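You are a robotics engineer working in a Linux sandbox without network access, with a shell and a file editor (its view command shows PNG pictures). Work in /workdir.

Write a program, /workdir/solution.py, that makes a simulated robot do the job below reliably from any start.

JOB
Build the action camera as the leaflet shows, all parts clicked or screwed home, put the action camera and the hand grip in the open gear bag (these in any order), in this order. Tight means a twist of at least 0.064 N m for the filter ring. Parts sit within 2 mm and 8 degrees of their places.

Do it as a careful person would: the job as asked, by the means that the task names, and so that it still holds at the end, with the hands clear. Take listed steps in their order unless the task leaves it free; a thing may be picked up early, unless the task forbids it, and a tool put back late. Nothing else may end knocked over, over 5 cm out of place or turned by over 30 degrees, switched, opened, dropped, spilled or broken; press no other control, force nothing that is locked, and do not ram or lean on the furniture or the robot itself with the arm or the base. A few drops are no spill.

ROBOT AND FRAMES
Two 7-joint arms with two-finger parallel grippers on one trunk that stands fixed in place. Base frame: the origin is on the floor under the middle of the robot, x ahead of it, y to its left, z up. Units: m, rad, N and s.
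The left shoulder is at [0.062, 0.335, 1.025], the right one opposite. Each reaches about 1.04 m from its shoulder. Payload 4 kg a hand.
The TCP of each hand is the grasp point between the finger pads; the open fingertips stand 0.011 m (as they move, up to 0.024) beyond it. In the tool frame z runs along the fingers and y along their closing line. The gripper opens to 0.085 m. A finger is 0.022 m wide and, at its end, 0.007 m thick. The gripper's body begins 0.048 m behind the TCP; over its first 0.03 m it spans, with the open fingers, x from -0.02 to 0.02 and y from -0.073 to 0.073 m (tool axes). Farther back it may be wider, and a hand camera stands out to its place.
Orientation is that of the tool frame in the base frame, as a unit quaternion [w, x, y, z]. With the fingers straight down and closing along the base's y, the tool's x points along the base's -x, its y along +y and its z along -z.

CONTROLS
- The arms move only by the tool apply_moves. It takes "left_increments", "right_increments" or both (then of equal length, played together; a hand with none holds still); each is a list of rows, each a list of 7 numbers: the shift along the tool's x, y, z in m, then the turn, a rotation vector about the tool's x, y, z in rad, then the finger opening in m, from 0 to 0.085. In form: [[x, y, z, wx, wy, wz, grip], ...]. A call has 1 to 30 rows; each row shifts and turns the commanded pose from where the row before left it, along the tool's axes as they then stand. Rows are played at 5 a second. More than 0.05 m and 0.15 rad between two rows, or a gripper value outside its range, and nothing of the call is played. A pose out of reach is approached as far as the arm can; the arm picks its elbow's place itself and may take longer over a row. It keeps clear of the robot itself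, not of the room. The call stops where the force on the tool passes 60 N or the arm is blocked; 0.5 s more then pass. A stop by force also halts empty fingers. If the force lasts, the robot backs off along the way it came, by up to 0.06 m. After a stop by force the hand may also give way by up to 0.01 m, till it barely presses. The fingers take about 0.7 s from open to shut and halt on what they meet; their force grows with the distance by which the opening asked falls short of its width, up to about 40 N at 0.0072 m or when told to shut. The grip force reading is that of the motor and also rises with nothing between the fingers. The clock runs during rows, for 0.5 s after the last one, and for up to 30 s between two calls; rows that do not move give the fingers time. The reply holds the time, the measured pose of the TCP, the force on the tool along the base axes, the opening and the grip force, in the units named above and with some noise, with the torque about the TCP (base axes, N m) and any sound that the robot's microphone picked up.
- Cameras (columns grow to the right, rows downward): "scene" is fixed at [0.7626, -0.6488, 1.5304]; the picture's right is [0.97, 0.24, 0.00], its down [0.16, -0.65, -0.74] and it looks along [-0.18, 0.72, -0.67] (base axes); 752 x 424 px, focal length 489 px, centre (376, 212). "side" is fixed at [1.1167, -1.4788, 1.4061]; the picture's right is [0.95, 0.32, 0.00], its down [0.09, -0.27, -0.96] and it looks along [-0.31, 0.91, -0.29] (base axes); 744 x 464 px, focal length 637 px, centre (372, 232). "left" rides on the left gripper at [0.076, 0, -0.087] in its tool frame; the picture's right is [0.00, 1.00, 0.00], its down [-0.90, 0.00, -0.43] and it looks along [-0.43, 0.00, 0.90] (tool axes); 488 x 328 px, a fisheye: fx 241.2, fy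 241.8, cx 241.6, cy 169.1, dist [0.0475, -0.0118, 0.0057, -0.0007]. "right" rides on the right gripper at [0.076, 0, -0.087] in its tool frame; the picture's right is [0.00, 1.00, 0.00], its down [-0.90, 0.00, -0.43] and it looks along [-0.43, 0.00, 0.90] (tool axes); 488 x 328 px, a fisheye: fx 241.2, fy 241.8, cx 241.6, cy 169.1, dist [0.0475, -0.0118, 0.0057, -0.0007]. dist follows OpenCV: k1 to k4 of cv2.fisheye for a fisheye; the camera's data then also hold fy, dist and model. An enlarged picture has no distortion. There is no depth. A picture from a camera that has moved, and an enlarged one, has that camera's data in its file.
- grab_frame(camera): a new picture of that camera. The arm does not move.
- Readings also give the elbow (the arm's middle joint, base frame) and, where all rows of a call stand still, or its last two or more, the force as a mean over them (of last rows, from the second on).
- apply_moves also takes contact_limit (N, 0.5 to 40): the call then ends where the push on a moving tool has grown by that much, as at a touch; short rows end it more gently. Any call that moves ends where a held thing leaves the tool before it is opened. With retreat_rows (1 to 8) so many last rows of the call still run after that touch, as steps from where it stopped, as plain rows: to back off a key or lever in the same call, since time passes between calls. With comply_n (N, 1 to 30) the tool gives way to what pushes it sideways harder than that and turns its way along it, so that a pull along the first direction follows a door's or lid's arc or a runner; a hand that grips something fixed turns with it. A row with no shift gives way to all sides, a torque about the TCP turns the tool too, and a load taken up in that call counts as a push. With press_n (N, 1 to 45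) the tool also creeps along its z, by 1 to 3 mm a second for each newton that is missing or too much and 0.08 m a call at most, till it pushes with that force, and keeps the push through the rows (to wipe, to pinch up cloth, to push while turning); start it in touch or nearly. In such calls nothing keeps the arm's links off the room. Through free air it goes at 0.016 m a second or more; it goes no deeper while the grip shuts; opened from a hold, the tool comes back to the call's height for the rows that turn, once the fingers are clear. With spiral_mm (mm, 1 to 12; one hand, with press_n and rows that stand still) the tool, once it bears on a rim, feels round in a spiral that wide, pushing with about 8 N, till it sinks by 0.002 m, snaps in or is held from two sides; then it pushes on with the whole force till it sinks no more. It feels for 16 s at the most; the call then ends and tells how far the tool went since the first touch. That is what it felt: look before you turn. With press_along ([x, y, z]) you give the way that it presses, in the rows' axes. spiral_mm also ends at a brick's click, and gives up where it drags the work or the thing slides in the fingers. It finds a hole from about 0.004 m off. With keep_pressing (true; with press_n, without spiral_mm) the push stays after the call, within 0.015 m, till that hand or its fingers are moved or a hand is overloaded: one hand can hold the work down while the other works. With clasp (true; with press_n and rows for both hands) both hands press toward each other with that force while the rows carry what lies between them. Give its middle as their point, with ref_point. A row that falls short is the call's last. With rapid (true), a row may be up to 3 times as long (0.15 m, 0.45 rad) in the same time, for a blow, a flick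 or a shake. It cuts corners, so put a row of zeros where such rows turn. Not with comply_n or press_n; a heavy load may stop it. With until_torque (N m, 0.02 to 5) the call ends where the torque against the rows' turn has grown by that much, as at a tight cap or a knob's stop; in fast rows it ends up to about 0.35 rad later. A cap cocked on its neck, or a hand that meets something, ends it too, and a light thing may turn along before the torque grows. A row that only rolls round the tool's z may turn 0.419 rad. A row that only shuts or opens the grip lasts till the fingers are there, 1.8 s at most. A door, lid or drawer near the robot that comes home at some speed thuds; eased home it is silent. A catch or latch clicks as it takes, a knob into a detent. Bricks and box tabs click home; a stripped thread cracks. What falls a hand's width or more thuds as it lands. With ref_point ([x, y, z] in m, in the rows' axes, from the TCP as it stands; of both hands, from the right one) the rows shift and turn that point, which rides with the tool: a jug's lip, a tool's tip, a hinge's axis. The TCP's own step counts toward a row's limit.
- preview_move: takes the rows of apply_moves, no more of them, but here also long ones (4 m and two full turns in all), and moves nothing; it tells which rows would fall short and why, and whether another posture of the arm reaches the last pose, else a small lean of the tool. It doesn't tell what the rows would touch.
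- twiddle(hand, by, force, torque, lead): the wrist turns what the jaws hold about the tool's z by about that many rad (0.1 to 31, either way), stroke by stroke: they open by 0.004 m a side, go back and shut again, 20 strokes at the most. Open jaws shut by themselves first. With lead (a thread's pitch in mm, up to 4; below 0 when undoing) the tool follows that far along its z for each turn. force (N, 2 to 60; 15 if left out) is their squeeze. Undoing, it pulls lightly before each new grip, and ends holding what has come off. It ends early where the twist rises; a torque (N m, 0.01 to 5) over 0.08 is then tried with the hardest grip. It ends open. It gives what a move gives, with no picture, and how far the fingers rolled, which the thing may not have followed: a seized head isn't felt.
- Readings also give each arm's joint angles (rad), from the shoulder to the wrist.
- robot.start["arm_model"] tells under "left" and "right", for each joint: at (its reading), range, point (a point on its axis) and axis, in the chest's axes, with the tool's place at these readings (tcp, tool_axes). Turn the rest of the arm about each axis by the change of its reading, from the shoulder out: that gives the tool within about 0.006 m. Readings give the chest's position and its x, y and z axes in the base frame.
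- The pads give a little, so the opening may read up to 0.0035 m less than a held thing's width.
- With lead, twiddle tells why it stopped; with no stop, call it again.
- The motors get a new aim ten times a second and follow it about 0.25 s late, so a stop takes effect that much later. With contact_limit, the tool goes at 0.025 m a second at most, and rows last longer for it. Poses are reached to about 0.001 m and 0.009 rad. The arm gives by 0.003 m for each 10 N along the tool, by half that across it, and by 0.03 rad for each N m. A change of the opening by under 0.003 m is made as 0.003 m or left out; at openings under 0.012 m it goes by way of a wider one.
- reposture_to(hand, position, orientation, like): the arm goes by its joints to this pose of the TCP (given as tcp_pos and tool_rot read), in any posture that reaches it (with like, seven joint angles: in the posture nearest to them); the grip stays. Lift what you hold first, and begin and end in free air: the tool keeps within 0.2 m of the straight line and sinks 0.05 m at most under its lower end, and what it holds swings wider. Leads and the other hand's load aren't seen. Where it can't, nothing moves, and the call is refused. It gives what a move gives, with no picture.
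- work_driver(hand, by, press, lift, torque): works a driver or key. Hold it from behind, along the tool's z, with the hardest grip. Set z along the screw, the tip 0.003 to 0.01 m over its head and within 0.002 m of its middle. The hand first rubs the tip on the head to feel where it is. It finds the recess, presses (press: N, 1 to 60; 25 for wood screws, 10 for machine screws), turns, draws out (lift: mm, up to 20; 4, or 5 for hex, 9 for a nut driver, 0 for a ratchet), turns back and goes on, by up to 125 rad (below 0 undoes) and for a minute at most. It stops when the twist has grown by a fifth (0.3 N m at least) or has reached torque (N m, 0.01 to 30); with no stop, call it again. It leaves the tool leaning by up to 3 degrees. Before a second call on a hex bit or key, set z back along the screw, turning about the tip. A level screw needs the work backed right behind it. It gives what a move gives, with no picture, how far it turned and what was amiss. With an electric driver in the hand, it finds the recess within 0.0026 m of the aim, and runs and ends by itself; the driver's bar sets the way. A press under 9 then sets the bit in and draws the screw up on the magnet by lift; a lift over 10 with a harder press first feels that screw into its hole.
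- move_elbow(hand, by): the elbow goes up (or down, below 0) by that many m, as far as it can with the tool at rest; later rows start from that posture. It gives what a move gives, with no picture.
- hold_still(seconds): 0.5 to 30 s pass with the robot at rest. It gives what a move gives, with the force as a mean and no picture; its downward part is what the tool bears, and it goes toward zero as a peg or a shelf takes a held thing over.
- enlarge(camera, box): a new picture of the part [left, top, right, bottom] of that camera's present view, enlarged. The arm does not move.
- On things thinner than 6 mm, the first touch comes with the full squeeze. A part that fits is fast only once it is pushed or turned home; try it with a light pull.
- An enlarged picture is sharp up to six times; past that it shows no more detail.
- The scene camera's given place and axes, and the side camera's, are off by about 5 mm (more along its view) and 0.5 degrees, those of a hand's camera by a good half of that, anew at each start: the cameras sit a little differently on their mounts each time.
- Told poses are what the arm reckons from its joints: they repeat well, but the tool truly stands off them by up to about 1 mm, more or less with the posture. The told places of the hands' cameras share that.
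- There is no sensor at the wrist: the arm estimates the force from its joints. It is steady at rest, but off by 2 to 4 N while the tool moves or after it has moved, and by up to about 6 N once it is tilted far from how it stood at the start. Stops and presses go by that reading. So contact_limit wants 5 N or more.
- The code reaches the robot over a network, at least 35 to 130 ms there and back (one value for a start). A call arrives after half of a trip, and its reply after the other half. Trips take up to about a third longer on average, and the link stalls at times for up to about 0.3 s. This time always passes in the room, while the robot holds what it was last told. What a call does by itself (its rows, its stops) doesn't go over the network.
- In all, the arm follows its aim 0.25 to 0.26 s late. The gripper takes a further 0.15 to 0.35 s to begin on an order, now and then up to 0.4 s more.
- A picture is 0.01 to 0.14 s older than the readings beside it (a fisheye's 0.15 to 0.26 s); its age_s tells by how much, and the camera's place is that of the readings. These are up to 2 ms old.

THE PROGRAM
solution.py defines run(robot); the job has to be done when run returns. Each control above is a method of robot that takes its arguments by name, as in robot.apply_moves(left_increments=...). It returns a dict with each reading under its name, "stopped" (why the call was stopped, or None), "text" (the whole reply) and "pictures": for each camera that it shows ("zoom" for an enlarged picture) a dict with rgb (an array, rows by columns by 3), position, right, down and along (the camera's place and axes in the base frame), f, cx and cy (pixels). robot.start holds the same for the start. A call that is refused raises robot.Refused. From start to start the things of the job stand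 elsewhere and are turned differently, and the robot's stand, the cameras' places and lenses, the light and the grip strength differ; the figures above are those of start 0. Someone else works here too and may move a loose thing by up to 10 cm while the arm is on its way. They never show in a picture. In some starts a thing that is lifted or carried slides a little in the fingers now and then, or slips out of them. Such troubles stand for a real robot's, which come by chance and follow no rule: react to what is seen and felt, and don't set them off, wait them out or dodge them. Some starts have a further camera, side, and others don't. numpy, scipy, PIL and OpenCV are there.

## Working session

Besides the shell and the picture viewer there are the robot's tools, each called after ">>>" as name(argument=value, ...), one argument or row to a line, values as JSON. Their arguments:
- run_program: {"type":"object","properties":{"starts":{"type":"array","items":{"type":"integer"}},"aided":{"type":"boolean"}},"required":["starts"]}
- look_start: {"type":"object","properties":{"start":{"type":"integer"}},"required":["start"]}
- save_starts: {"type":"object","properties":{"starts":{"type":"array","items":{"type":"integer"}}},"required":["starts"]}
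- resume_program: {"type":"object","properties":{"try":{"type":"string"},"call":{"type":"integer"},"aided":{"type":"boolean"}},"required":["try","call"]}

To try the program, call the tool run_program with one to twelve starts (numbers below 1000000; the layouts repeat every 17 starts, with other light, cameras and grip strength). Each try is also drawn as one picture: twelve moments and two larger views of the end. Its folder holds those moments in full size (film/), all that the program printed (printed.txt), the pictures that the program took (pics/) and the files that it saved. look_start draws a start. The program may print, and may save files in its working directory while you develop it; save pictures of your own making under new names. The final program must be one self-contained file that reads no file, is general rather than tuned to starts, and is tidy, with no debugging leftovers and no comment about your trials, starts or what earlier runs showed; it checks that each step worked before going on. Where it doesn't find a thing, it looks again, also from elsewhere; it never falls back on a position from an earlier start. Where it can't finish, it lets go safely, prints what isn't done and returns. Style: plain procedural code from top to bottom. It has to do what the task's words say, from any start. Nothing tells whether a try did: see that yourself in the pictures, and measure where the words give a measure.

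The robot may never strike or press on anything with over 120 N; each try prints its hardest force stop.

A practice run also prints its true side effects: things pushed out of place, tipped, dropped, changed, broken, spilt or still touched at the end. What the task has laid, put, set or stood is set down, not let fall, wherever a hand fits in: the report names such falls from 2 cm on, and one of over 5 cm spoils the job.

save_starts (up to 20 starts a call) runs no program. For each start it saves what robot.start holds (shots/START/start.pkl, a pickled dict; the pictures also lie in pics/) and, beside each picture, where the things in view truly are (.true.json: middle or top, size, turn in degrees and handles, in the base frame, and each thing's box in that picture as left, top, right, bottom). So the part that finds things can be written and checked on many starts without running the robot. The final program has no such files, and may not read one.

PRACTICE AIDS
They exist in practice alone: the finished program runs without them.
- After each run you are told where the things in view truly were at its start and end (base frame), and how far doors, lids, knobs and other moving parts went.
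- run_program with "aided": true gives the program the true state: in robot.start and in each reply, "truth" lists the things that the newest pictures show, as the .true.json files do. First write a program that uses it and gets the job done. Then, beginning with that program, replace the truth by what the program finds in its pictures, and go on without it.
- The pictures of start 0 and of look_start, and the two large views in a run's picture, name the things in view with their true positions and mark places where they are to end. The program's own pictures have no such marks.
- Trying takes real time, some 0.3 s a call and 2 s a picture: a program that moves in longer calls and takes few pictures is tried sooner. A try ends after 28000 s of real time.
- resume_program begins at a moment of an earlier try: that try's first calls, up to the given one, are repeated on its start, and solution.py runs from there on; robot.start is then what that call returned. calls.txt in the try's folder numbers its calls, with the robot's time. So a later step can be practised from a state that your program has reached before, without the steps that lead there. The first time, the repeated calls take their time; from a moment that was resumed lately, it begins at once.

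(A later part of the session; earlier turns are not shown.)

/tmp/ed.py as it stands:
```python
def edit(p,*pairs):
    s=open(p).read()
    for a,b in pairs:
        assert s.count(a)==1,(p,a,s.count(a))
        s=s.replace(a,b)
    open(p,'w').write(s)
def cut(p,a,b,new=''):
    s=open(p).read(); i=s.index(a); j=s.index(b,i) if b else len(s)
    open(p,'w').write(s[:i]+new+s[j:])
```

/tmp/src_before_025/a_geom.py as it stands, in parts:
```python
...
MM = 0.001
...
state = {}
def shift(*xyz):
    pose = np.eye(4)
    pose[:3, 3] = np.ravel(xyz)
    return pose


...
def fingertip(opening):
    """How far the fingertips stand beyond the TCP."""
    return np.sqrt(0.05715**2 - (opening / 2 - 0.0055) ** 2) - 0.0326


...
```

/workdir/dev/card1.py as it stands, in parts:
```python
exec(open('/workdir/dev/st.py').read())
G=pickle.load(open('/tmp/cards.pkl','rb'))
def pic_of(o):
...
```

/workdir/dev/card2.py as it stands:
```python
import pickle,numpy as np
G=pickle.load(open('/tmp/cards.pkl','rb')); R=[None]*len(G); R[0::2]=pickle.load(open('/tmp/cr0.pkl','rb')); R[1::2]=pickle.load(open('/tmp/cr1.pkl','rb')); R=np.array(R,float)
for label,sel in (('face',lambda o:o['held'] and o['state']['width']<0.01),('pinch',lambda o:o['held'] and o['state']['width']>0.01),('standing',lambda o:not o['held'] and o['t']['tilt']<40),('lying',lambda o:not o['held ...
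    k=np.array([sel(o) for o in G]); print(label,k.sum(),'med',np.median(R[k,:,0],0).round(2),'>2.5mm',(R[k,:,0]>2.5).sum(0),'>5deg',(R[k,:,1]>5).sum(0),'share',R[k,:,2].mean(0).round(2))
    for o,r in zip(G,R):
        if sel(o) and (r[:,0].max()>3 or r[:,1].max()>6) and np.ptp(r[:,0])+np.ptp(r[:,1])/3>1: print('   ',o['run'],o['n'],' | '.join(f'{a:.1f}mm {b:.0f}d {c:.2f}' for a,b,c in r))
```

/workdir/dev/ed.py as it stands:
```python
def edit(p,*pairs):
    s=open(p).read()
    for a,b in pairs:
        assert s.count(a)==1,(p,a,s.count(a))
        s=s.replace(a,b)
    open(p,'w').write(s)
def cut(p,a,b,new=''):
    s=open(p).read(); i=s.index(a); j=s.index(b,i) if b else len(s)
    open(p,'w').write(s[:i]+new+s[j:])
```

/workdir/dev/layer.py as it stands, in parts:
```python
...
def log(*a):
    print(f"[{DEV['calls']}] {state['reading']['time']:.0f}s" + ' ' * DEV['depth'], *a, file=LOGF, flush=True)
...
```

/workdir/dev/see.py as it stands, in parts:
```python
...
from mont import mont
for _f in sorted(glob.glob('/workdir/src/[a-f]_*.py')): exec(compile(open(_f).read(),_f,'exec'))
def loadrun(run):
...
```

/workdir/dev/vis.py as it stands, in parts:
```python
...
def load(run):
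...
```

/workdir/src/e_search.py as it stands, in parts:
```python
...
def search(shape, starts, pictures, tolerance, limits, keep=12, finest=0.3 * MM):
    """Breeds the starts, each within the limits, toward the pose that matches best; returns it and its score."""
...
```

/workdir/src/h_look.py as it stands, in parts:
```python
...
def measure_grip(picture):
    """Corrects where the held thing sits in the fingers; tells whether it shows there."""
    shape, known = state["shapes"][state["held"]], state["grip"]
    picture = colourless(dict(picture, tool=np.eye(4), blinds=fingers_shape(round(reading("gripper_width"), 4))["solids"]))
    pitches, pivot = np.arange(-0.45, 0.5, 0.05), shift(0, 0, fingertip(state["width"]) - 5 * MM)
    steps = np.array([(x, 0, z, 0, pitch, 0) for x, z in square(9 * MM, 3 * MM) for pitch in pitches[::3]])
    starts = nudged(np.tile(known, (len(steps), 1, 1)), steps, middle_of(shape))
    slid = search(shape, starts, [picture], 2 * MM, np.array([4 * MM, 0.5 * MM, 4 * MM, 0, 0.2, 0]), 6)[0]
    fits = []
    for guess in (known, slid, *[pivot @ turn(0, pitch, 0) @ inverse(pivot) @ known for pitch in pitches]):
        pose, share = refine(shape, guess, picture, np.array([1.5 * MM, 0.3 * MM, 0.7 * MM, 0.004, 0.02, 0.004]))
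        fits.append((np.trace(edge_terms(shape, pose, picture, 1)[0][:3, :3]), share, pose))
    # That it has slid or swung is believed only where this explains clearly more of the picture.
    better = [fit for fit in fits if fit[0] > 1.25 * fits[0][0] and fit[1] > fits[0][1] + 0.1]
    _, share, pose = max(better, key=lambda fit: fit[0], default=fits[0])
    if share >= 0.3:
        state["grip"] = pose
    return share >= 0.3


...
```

View /tmp/v.png

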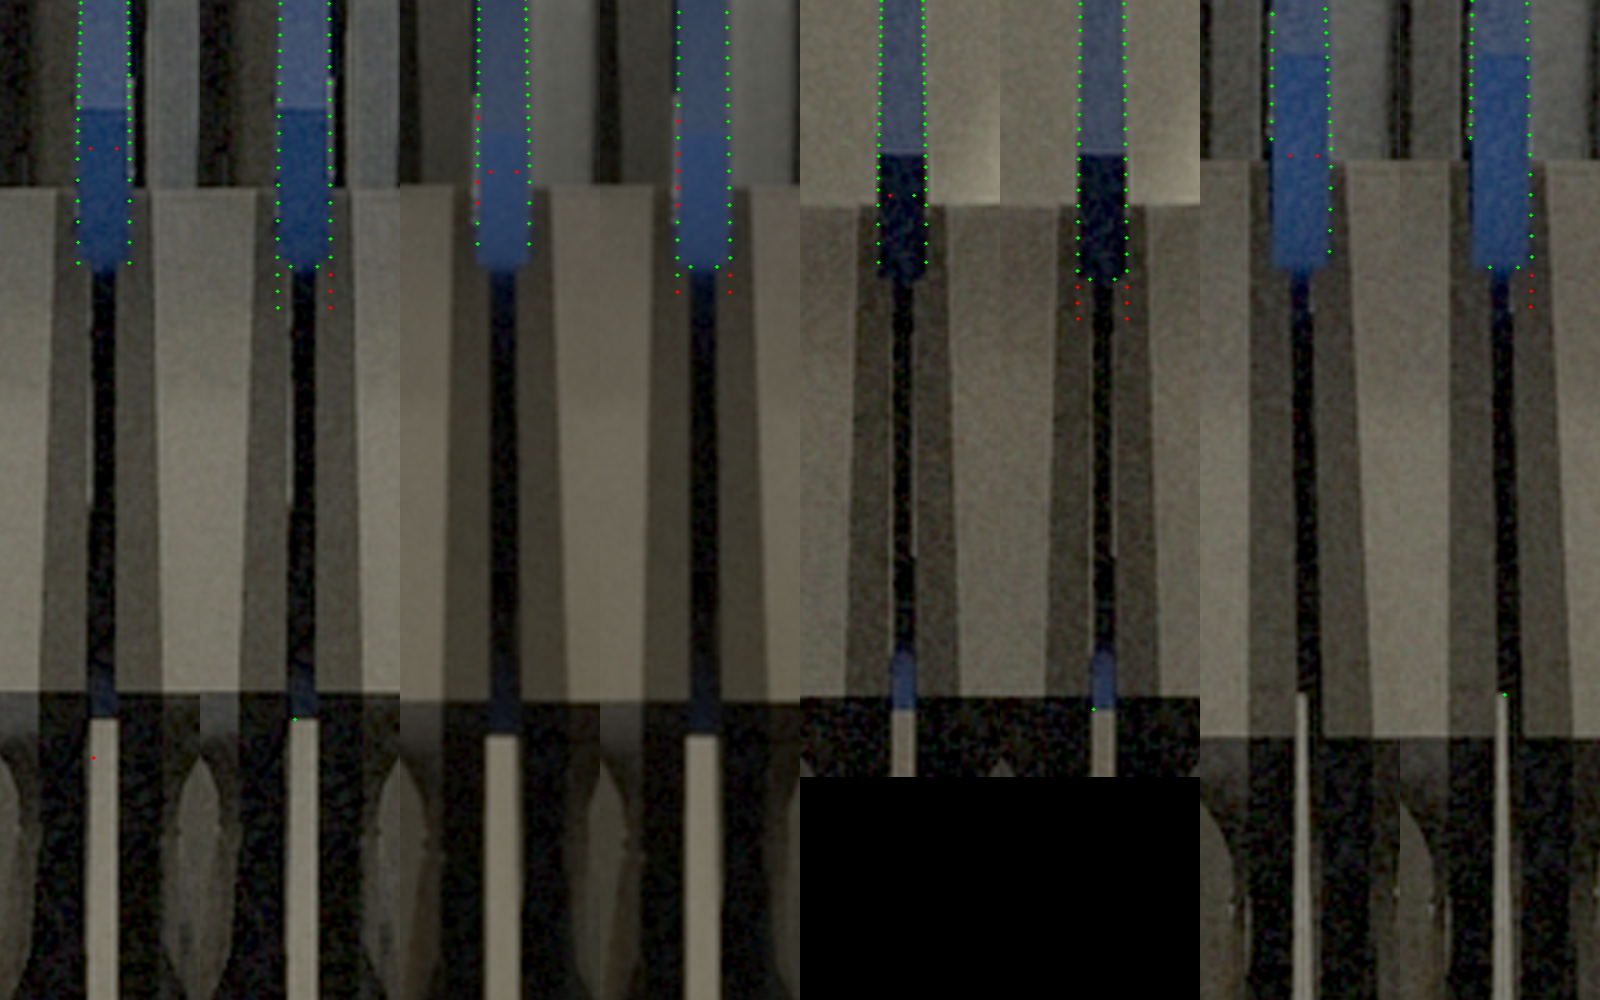

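```bash
cd /workdir; ls shots | head -30 | tr '\n' ' '; cat > /tmp/a.py <<'EOF'
import pickle,glob,numpy as np
np.set_printoptions(precision=2,suppress=True,linewidth=200)
for f in sorted(glob.glob('/workdir/shots/*/start.pkl'),key=lambda f:int(f.split('/')[-2])):
    s=pickle.load(open(f,'rb'))
    print(f.split('/')[-2],*[f"{k} {np.array(p['position'])} {np.array(p['along'])} f{p['f']:.0f} {p['rgb'].shape[:2]} {p.get('dist')}" for k,p in s['pictures'].items() if k in('scene','side')])
EOF
python3 /tmp/a.py; ls runs/025_start102/ runs/025_start102/film | head -40; ls runs/025_start102/pics | grep -v zoom | head
```

```text
0 1 10 11 12 13 14 15 16 2 3 4 5 6 7 8 9 0 scene [ 0.76 -0.65  1.53] [-0.18  0.72 -0.67] f489 (424, 752) None side [ 1.12 -1.48  1.41] [-0.31  0.91 -0.29] f637 (464, 744) None
1 scene [ 0.62 -0.66  1.55] [-0.04  0.68 -0.73] f509 (424, 752) None side [ 0.89 -1.16  1.29] [-0.27  0.91 -0.31] f637 (464, 744) None
2 scene [ 0.04 -0.64  1.47] [ 0.52  0.56 -0.64] f582 (424, 752) None side [0.17 0.75 1.11] [ 0.33 -0.92 -0.2 ] f637 (464, 744) None
3 scene [ 0.73 -0.82  1.82] [-0.09  0.66 -0.75] f582 (424, 752) None side [ 0.72 -0.85  1.08] [-0.11  0.97 -0.23] f637 (464, 744) None
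4 scene [ 0.79 -0.68  1.53] [-0.28  0.66 -0.7 ] f518 (424, 752) None side [-0.25  0.11  1.16] [ 0.92 -0.23 -0.31] f637 (464, 744) None
5 scene [0.06 0.6  1.38] [ 0.53 -0.66 -0.54] f582 (424, 752) None side [ 0.04 -0.76  1.1 ] [ 0.5   0.84 -0.21] f620 (464, 744) None
6 scene [ 0.88 -0.67  1.48] [-0.26  0.7  -0.66] f484 (424, 752) None side [-0.18  0.19  1.12] [ 0.92 -0.28 -0.28] f637 (464, 744) None
7 scene [ 0.37 -0.55  1.57] [-0.02  0.61 -0.8 ] f538 (424, 752) None side [0.   0.71 1.23] [ 0.44 -0.78 -0.44] f637 (464, 744) None
8 scene [ 0.72 -0.82  2.01] [-0.06  0.57 -0.82] f582 (424, 752) None side [ 0.97 -0.89  1.25] [-0.35  0.87 -0.35] f623 (464, 744) None
9 scene [-0.01  0.26  1.47] [ 0.68 -0.35 -0.64] f582 (424, 752) None side [ 0.67 -0.86  1.1 ] [-0.08  0.97 -0.25] f624 (464, 744) None
10 scene [0.26 0.73 1.41] [ 0.23 -0.79 -0.58] f582 (424, 752) None side [ 0.07 -0.73  1.27] [ 0.46  0.79 -0.4 ] f637 (464, 744) None
11 scene [ 0.73 -0.62  1.51] [-0.1   0.75 -0.66] f456 (424, 752) None side [ 0.91 -1.44  1.55] [-0.16  0.91 -0.38] f637 (464, 744) None
12 scene [ 1.01 -0.67  1.42] [-0.49  0.66 -0.57] f498 (424, 752) None side [ 0.75 -1.27  1.19] [-0.16  0.96 -0.22] f637 (464, 744) None
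13 scene [ 0.77 -0.6   1.53] [-0.2   0.66 -0.72] f486 (424, 752) None side [ 0.96 -1.48  1.45] [-0.23  0.91 -0.35] f637 (464, 744) None
14 scene [ 0.92 -0.65  1.47] [-0.32  0.73 -0.61] f476 (424, 752) None side [ 1.23 -1.36  1.61] [-0.36  0.84 -0.41] f637 (464, 744) None
15 scene [ 0.97 -1.05  1.62] [-0.31  0.76 -0.57] f582 (424, 752) None side [ 1.1  -0.79  1.08] [-0.57  0.79 -0.22] f637 (464, 744) None
16 scene [ 0.88 -0.63  1.56] [-0.32  0.63 -0.71] f525 (424, 752) None side [ 0.91 -1.23  1.2 ] [-0.26  0.94 -0.24] f637 (464, 744) None
runs/025_start102/:
calls.txt
film
film.png
fits.pkl
joints.pkl
log.txt
pics
printed.txt
solution.py
state_125.pkl
state_40.pkl
state_402.pkl
state_430.pkl
state_458.pkl
state_486.pkl
state_525.pkl
state_85.pkl

runs/025_start102/film:
00_0s.png
01_48s.png
02_74s.png
03_132s.png
04_168s.png
05_265s.png
06_344s.png
07_476s.png
08_589s.png
09_820s.png
10_958s.png
11_1095s.png
000_left.json
000_left.png
000_right.json
000_right.png
000_scene.json
000_scene.png
000_side.json
000_side.png
```

```bash
cd /workdir; cat > /tmp/e.py <<'EOF'
exec(open('/workdir/dev/ed.py').read())
S='/workdir/src/'
edit(S+'h_look.py',('''    pitches, pivot = np.arange(-0.45, 0.5, 0.05), shift(0, 0, fingertip(state["width"]) - 5 * MM)
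''','''    # A card that is held by its faces shows only its edge, which doesn't tell how it has swung.
    swing_limit, pivot = 0.45 * (state["width"] > 0.01), shift(0, 0, fingertip(state["width"]) - 5 * MM)
    pitches = np.arange(-swing_limit, swing_limit + 0.01, 0.05)
'''),('np.array([4 * MM, 0.5 * MM, 4 * MM, 0, 0.2, 0]), 6)','np.array([4 * MM, 0.5 * MM, 4 * MM, 0, swing_limit / 2, 0]), 6)'))
edit('/workdir/dev/card1.py',("G=pickle.load(open('/tmp/cards.pkl','rb'))","G=[o for o in pickle.load(open('/tmp/cards.pkl','rb')) if o['held'] and o['state']['width']<0.01]"))
edit('/workdir/dev/card2.py',("G=pickle.load(open('/tmp/cards.pkl','rb'))","G=[o for o in pickle.load(open('/tmp/cards.pkl','rb')) if o['held'] and o['state']['width']<0.01]"),("and np.ptp(r[:,0])+np.ptp(r[:,1])/3>1","or sel(o) and np.ptp(r[:,0])>1"))
EOF
python3 /tmp/e.py;  time (python3 dev/card1.py 0 1 4 8 & python3 dev/card1.py 1 1 4 8; wait); python3 dev/card2.py 2>/dev/null
```

```text
face 120 med [1.32 1.34 1.33] >2.5mm [20 26 30] >5deg [5 5 5] share [1. 1. 1.]
    024_start84 42 6.9mm 19d 1.00 | 6.9mm 19d 1.00 | 6.9mm 19d 1.00
    024_start85 48 3.7mm 0d 1.00 | 3.7mm 0d 1.00 | 3.7mm 0d 1.00
    024_start85 49 3.0mm 0d 1.00 | 3.0mm 0d 1.00 | 3.0mm 0d 1.00
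    024_start85 50 3.0mm 1d 1.00 | 3.0mm 1d 1.00 | 3.0mm 1d 1.00
    024_start85 51 3.5mm 0d 1.00 | 3.6mm 0d 1.00 | 3.6mm 0d 1.00
    024_start88 32 23.0mm 11d 1.00 | 22.5mm 10d 1.00 | 22.5mm 10d 1.00
    024_start88 33 21.6mm 12d 1.00 | 15.5mm 11d 1.00 | 15.0mm 11d 1.00
    024_start91 93 2.4mm 0d 1.00 | 1.1mm 0d 1.00 | 5.7mm 1d 1.00
    024_start91 145 1.4mm 0d 1.00 | 2.3mm 0d 1.00 | 2.6mm 0d 1.00
    024_start94 47 1.1mm 0d 1.00 | 2.9mm 0d 1.00 | 2.3mm 0d 1.00
    024_start94 48 1.3mm 0d 1.00 | 1.3mm 0d 1.00 | 3.1mm 0d 1.00
    024_start94 49 0.9mm 0d 1.00 | 5.8mm 1d 1.00 | 3.7mm 0d 1.00
    024_start94 50 3.4mm 24d 1.00 | 3.4mm 24d 1.00 | 3.4mm 24d 1.00
    025_start100 36 1.9mm 0d 1.00 | 5.2mm 1d 1.00 | 5.2mm 1d 1.00
    025_start100 37 1.0mm 0d 1.00 | 1.6mm 0d 1.00 | 3.9mm 0d 1.00
    025_start100 39 2.2mm 0d 1.00 | 4.3mm 0d 1.00 | 4.7mm 0d 1.00
    025_start102 56 4.6mm 0d 1.00 | 4.7mm 0d 1.00 | 4.7mm 0d 1.00
    025_start102 57 4.3mm 0d 1.00 | 4.4mm 0d 1.00 | 13.5mm 0d 1.00
    025_start102 58 4.4mm 0d 1.00 | 5.4mm 1d 1.00 | 5.4mm 1d 1.00
    025_start102 59 4.7mm 1d 1.00 | 6.3mm 1d 1.00 | 6.0mm 1d 1.00
    025_start105 125 2.0mm 1d 1.00 | 2.0mm 1d 1.00 | 5.2mm 1d 1.00
    025_start105 126 2.1mm 1d 1.00 | 2.1mm 1d 1.00 | 5.0mm 1d 1.00
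    025_start105 127 1.9mm 0d 1.00 | 3.3mm 0d 1.00 | 1.5mm 0d 1.00
    025_start105 128 1.9mm 1d 1.00 | 2.1mm 1d 1.00 | 3.0mm 0d 1.00
    025_start106 95 3.4mm 1d 1.00 | 3.4mm 1d 1.00 | 3.4mm 1d 1.00
    025_start106 97 3.4mm 1d 1.00 | 3.4mm 1d 1.00 | 3.4mm 1d 1.00
    025_start106 98 3.4mm 1d 1.00 | 3.4mm 1d 1.00 | 3.4mm 1d 1.00
    025_start106 127 3.9mm 17d 1.00 | 3.9mm 17d 1.00 | 3.9mm 17d 1.00
    025_start98 53 1.5mm 0d 1.00 | 5.7mm 0d 1.00 | 2.6mm 0d 1.00
pinch 0 med [nan nan nan] >2.5mm [0 0 0] >5deg [0 0 0] share [nan nan nan]
standing 0 med [nan nan nan] >2.5mm [0 0 0] >5deg [0 0 0] share [nan nan nan]
lying 0 med [nan nan nan] >2.5mm [0 0 0] >5deg [0 0 0] share [nan nan nan]
real	0m45.509s
user	1m27.281s
sys	0m2.892s
```

```bash
cd /workdir; cat > /tmp/a.py <<'EOF'
import glob,re,numpy as np,collections
C=collections.Counter()
for f in sorted(glob.glob('/workdir/runs/0[12]*/log.txt')):
    L=open(f).read().split('\n'); name=None; inj=False; first=False; nm=0
    for i,l in enumerate(L):
        m=re.search(r'> pick (.*?) (left|right) (0\.\d+)',l)
        if m: name=m.group(1); first=True; w=m.group(3); C[name]+=1; pi=l.split(']')[0]
        if 'INJECT' in l: inj=True
        if inj: break
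        m=re.search(r'measure_grip pic(\d+) = (\w+) d=\[(.*?)\] r=\[(.*?)\]',l)
        if m and first:
            first=False; d=np.array(m.group(3).split(),float); r=np.array(m.group(4).split(),float)
            if np.linalg.norm(d)>2.2 or abs(r[1])>3 or m.group(2)=='False': print(f.split('/')[-2],pi,name,w,m.group(1),m.group(2),d,r[1])
        if 'MISHAP' in l and ('slipped' in l or 'shifted' in l) and name: print('   ',f.split('/')[-2],pi,l[:90]); name=None
print(C)
EOF
python3 /tmp/a.py
```

```text
    018_start40 [157 [165] 302s    MISHAP the front cover slipped out of the fingers
    018_start41 [72 [82] 177s   MISHAP the battery slipped out of the fingers
    018_start47 [43 [51] 122s   MISHAP the memory card slipped out of the fingers
    018_start55 [396 [404] 706s  MISHAP the hand grip slipped out of the fingers
    018_start62 [81 [89] 186s   MISHAP the memory card slipped out of the fingers
    019_start53 [44 [52] 127s   MISHAP the memory card slipped out of the fingers
    019_start64 [44 [51] 122s   MISHAP the memory card slipped out of the fingers
    020_start70 [108 [116] 230s   MISHAP the lens module slipped out of the fingers
021_start71 [7 body 0.074 5 True [-1.25  0.03  3.38] 1.63
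023_start71 [50 body 0.074 18 True [2.31 0.36 7.29] 19.08
023_start71 [98 memory card 0.032 33 True [-1.18 -0.5  13.71] 15.72
024_start83 [44 body 0.048 16 True [-0.95  0.04  2.12] -0.99
    024_start89 [63 [70] 130s   MISHAP the memory card slipped out of the fingers
Counter({'body': 173, 'memory card': 76, 'front cover': 42, 'hand grip': 40, 'battery': 38, 'lens module': 33, 'lens cap': 24, 'filter ring': 22, 'shutter cap': 22})
```

```bash
cd /workdir; cat > /tmp/a.py <<'EOF'
import glob,pickle,numpy as np
np.set_printoptions(precision=2,suppress=True,linewidth=200)
for f in sorted(glob.glob('/workdir/runs/0[12]*/joints.pkl')):
    J=pickle.load(open(f,'rb'))
    if not J: continue
    A=np.array([j[2] for j in J]); m=abs(A).max(0)
    if m[0]>2.0 or m[2]>2.0: print(f.split('/')[-2],m, 'first', [ (j[0],j[1],j[2]) for j in J if abs(j[2][0])>2.0 or abs(j[2][2])>2.0][0])
J=pickle.load(open('/workdir/runs/025_start106/joints.pkl','rb'))
for j in J:
    if 652<=j[0]<=714 and j[1]=='right': print(j[0],j[2],j[3][:3,3],j[3][:3,2])
s=pickle.load(open('/workdir/shots/0/start.pkl','rb'))
print([ (j['range']) for j in s['arm_model']['right']['joints']] if 'joints' in s['arm_model']['right'] else s['arm_model']['right'])
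EOF
python3 /tmp/a.py
```

```text
018_start41 [2.13 1.17 2.23 2.18 1.21 1.75 2.72] first (1, 'left', array([ 1.34,  0.4 ,  2.14,  1.79, -0.34,  1.57,  0.6 ]))
019_start52 [2.3  1.21 2.65 1.9  1.08 1.49 2.3 ] first (162, 'right', array([-1.92, -0.79, -2.25,  1.77, -1.05,  0.75, -1.14]))
019_start60 [2.5  1.16 2.61 1.92 0.96 1.5  1.5 ] first (138, 'right', array([-2.29, -0.85, -2.25,  1.4 , -0.68,  1.21,  0.54]))
019_start66 [2.39 1.24 2.38 1.91 1.61 1.68 2.6 ] first (27, 'right', array([-2.22, -1.02, -2.21,  0.85, -0.75,  1.53,  0.39]))
020_start68 [2.28 1.61 2.72 1.9  1.89 1.83 2.9 ] first (280, 'left', array([-2.03, -0.99, -2.06,  1.46, -1.13,  1.02, -1.26]))
020_start71 [2.47 1.26 2.81 1.91 1.38 1.83 2.74] first (169, 'left', array([-2.  , -0.19, -1.94,  1.89, -0.45,  0.68,  0.47]))
020_start76 [2.41 1.42 2.25 1.91 1.72 1.81 2.9 ] first (27, 'right', array([-2.29, -1.08, -2.19,  0.65, -0.81,  1.63,  0.3 ]))
023_start71 [3.06 1.79 2.41 1.94 1.96 1.99 3.  ] first (231, 'left', array([ 1.7 ,  0.21,  2.25,  1.79, -0.17,  1.49,  0.34]))
024_start87 [2.52 1.36 2.66 2.1  1.34 1.72 2.57] first (230, 'left', array([-1.81, -0.7 , -2.36,  1.64, -0.55,  1.04,  0.53]))
024_start89 [1.37 1.33 2.09 1.91 1.44 1.77 2.81] first (165, 'right', array([-1.37,  0.72, -2.09,  1.74,  0.63,  1.77, -0.94]))
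024_start90 [2.39 1.73 2.62 1.97 1.39 1.88 2.97] first (12, 'left', array([-1.96, -0.96, -2.19,  1.06, -0.74,  1.43,  0.47]))
024_start91 [1.83 1.42 2.26 1.94 1.9  1.91 2.78] first (378, 'left', array([ 1.71,  0.21,  2.26,  1.79, -0.17,  1.49,  0.35]))
024_start92 [2.25 1.55 2.66 2.16 1.14 1.64 2.35] first (83, 'left', array([-2.  ,  0.18, -1.92,  1.74,  0.17,  1.48, -0.19]))
024_start94 [2.33 1.27 2.74 1.9  1.2  1.76 2.5 ] first (436, 'left', array([-1.61,  0.02, -2.07,  1.86,  0.01,  1.05,  0.05]))
025_start104 [1.99 1.02 2.29 1.96 1.14 1.52 1.9 ] first (93, 'right', array([-1.69, -0.66, -2.  ,  1.96, -0.72,  1.  ,  0.78]))
025_start105 [2.68 1.68 2.42 1.91 1.38 1.82 2.64] first (133, 'right', array([-1.45,  0.64, -2.03,  1.74,  0.57,  1.7 , -0.83]))
025_start106 [3.06 1.52 2.36 1.97 1.45 1.7  2.35] first (350, 'right', array([ 1.87,  0.17,  2.36,  1.78, -0.12,  1.48,  0.26]))
025_start95 [2.42 1.33 2.77 1.92 1.27 1.73 2.57] first (232, 'left', array([-2.02, -0.78, -2.25,  1.55, -0.64,  1.13,  0.57]))
025_start96 [1.77 1.48 2.29 1.92 1.34 1.52 2.43] first (277, 'right', array([ 1.77,  0.19,  2.29,  1.78, -0.14,  1.49,  0.3 ]))
669 [ 2.73 -1.46  1.82  1.1   0.57  1.23  1.47] [ 0.62 -0.09  0.81] [-0.24  0.66 -0.71]
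670 [ 2.73 -1.46  1.82  1.1   0.57  1.23  1.47] [ 0.62 -0.09  0.81] [-0.24  0.66 -0.72]
672 [ 2.74 -1.46  1.85  1.1   0.55  1.22  1.49] [ 0.62 -0.09  0.8 ] [-0.24  0.66 -0.72]
673 [ 2.74 -1.49  1.86  1.1   0.57  1.2   1.5 ] [ 0.62 -0.09  0.78] [-0.24  0.66 -0.72]
674 [ 2.74 -1.49  1.86  1.1   0.57  1.2   1.5 ] [ 0.62 -0.09  0.78] [-0.24  0.66 -0.72]
675 [ 2.74 -1.44  1.83  1.1   0.55  1.24  1.46] [ 0.62 -0.09  0.82] [-0.24  0.65 -0.72]
676 [ 2.18  0.25  2.    1.91 -0.34  1.13  0.45] [ 0.37 -0.16  1.06] [ 0.2   0.12 -0.97]
678 [ 1.38  0.24  1.32  1.88 -0.52  0.71  0.5 ] [ 0.54 -0.18  1.06] [ 0.49  0.16 -0.85]
680 [ 1.71  0.22  2.26  1.79 -0.17  1.49  0.34] [ 0.33 -0.4   1.1 ] [ 0. -0. -1.]
703 [ 2.73 -1.46  1.81  1.1   0.58  1.23  1.46] [ 0.62 -0.09  0.81] [-0.24  0.66 -0.72]
704 [ 2.74 -1.46  1.81  1.1   0.58  1.23  1.46] [ 0.62 -0.09  0.81] [-0.24  0.66 -0.72]
706 [ 2.74 -1.47  1.82  1.1   0.59  1.22  1.46] [ 0.62 -0.09  0.8 ] [-0.24  0.66 -0.72]
707 [ 2.74 -1.51  1.83  1.1   0.61  1.2   1.48] [ 0.62 -0.08  0.78] [-0.24  0.66 -0.72]
708 [ 2.74 -1.51  1.83  1.1   0.61  1.19  1.48] [ 0.62 -0.09  0.78] [-0.24  0.66 -0.72]
709 [ 2.75 -1.51  1.83  1.09  0.61  1.21  1.48] [ 0.62 -0.08  0.78] [-0.24  0.65 -0.72]
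710 [ 2.75 -1.52  1.83  1.09  0.61  1.21  1.49] [ 0.62 -0.08  0.77] [-0.24  0.65 -0.72]
711 [ 2.74 -1.52  1.83  1.09  0.61  1.21  1.49] [ 0.62 -0.08  0.77] [-0.24  0.65 -0.72]
712 [ 2.74 -1.5   1.82  1.09  0.6   1.22  1.47] [ 0.62 -0.08  0.79] [-0.24  0.65 -0.72]
713 [ 3.06 -1.31  1.68  1.49  1.45  1.4   0.75] [ 0.57 -0.02  0.82] [ 0.17  0.06 -0.98]
714 [ 3.06 -1.31  1.68  1.49  1.45  1.4   0.75] [ 0.57 -0.02  0.82] [ 0.17  0.06 -0.98]
{'at': [0.56165, 0.05219, 0.00663, 1.39958, -0.0014, 1.68826, 2.58832], 'range': [[-3.05433, 3.05433], [-2.19911, 2.19911], [-3.05433, 3.05433], [0.03491, 2.53073], [-3.05433, 3.05433], [-2.04204, 2.04204], [-3.05433, 3.05433]], 'point': [[0.06, -0.33, -0.1284], [0.0629, -0.3345, 0.0], [0.0756, -0.3341, 0.2101], [0.0815, -0.3228, 0.4202], [0.254, -0.2083, 0.4449], [0.3433, -0.1528, 0.4575], [0.3434, -0.1523, 0.29]], 'axis': [[0.0, 0.0, 1.0], [-0.5326, 0.8463, 0.0], [-0.0442, -0.0278, -0.9986], [-0.527, 0.8499, -0.0003], [-0.8438, -0.5233, -0.1187], [-0.5271, 0.8498, 0.001], [-0.0008, -0.0017, 1.0]], 'slides': [False, False, False, False, False, False, False], 'tcp': [0.3435, -0.1521, 0.148], 'tool_axes': [[-1.0, -0.0019, -0.0008], [-0.0019, 1.0, 0.0017], [0.0008, 0.0017, -1.0]]}
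```

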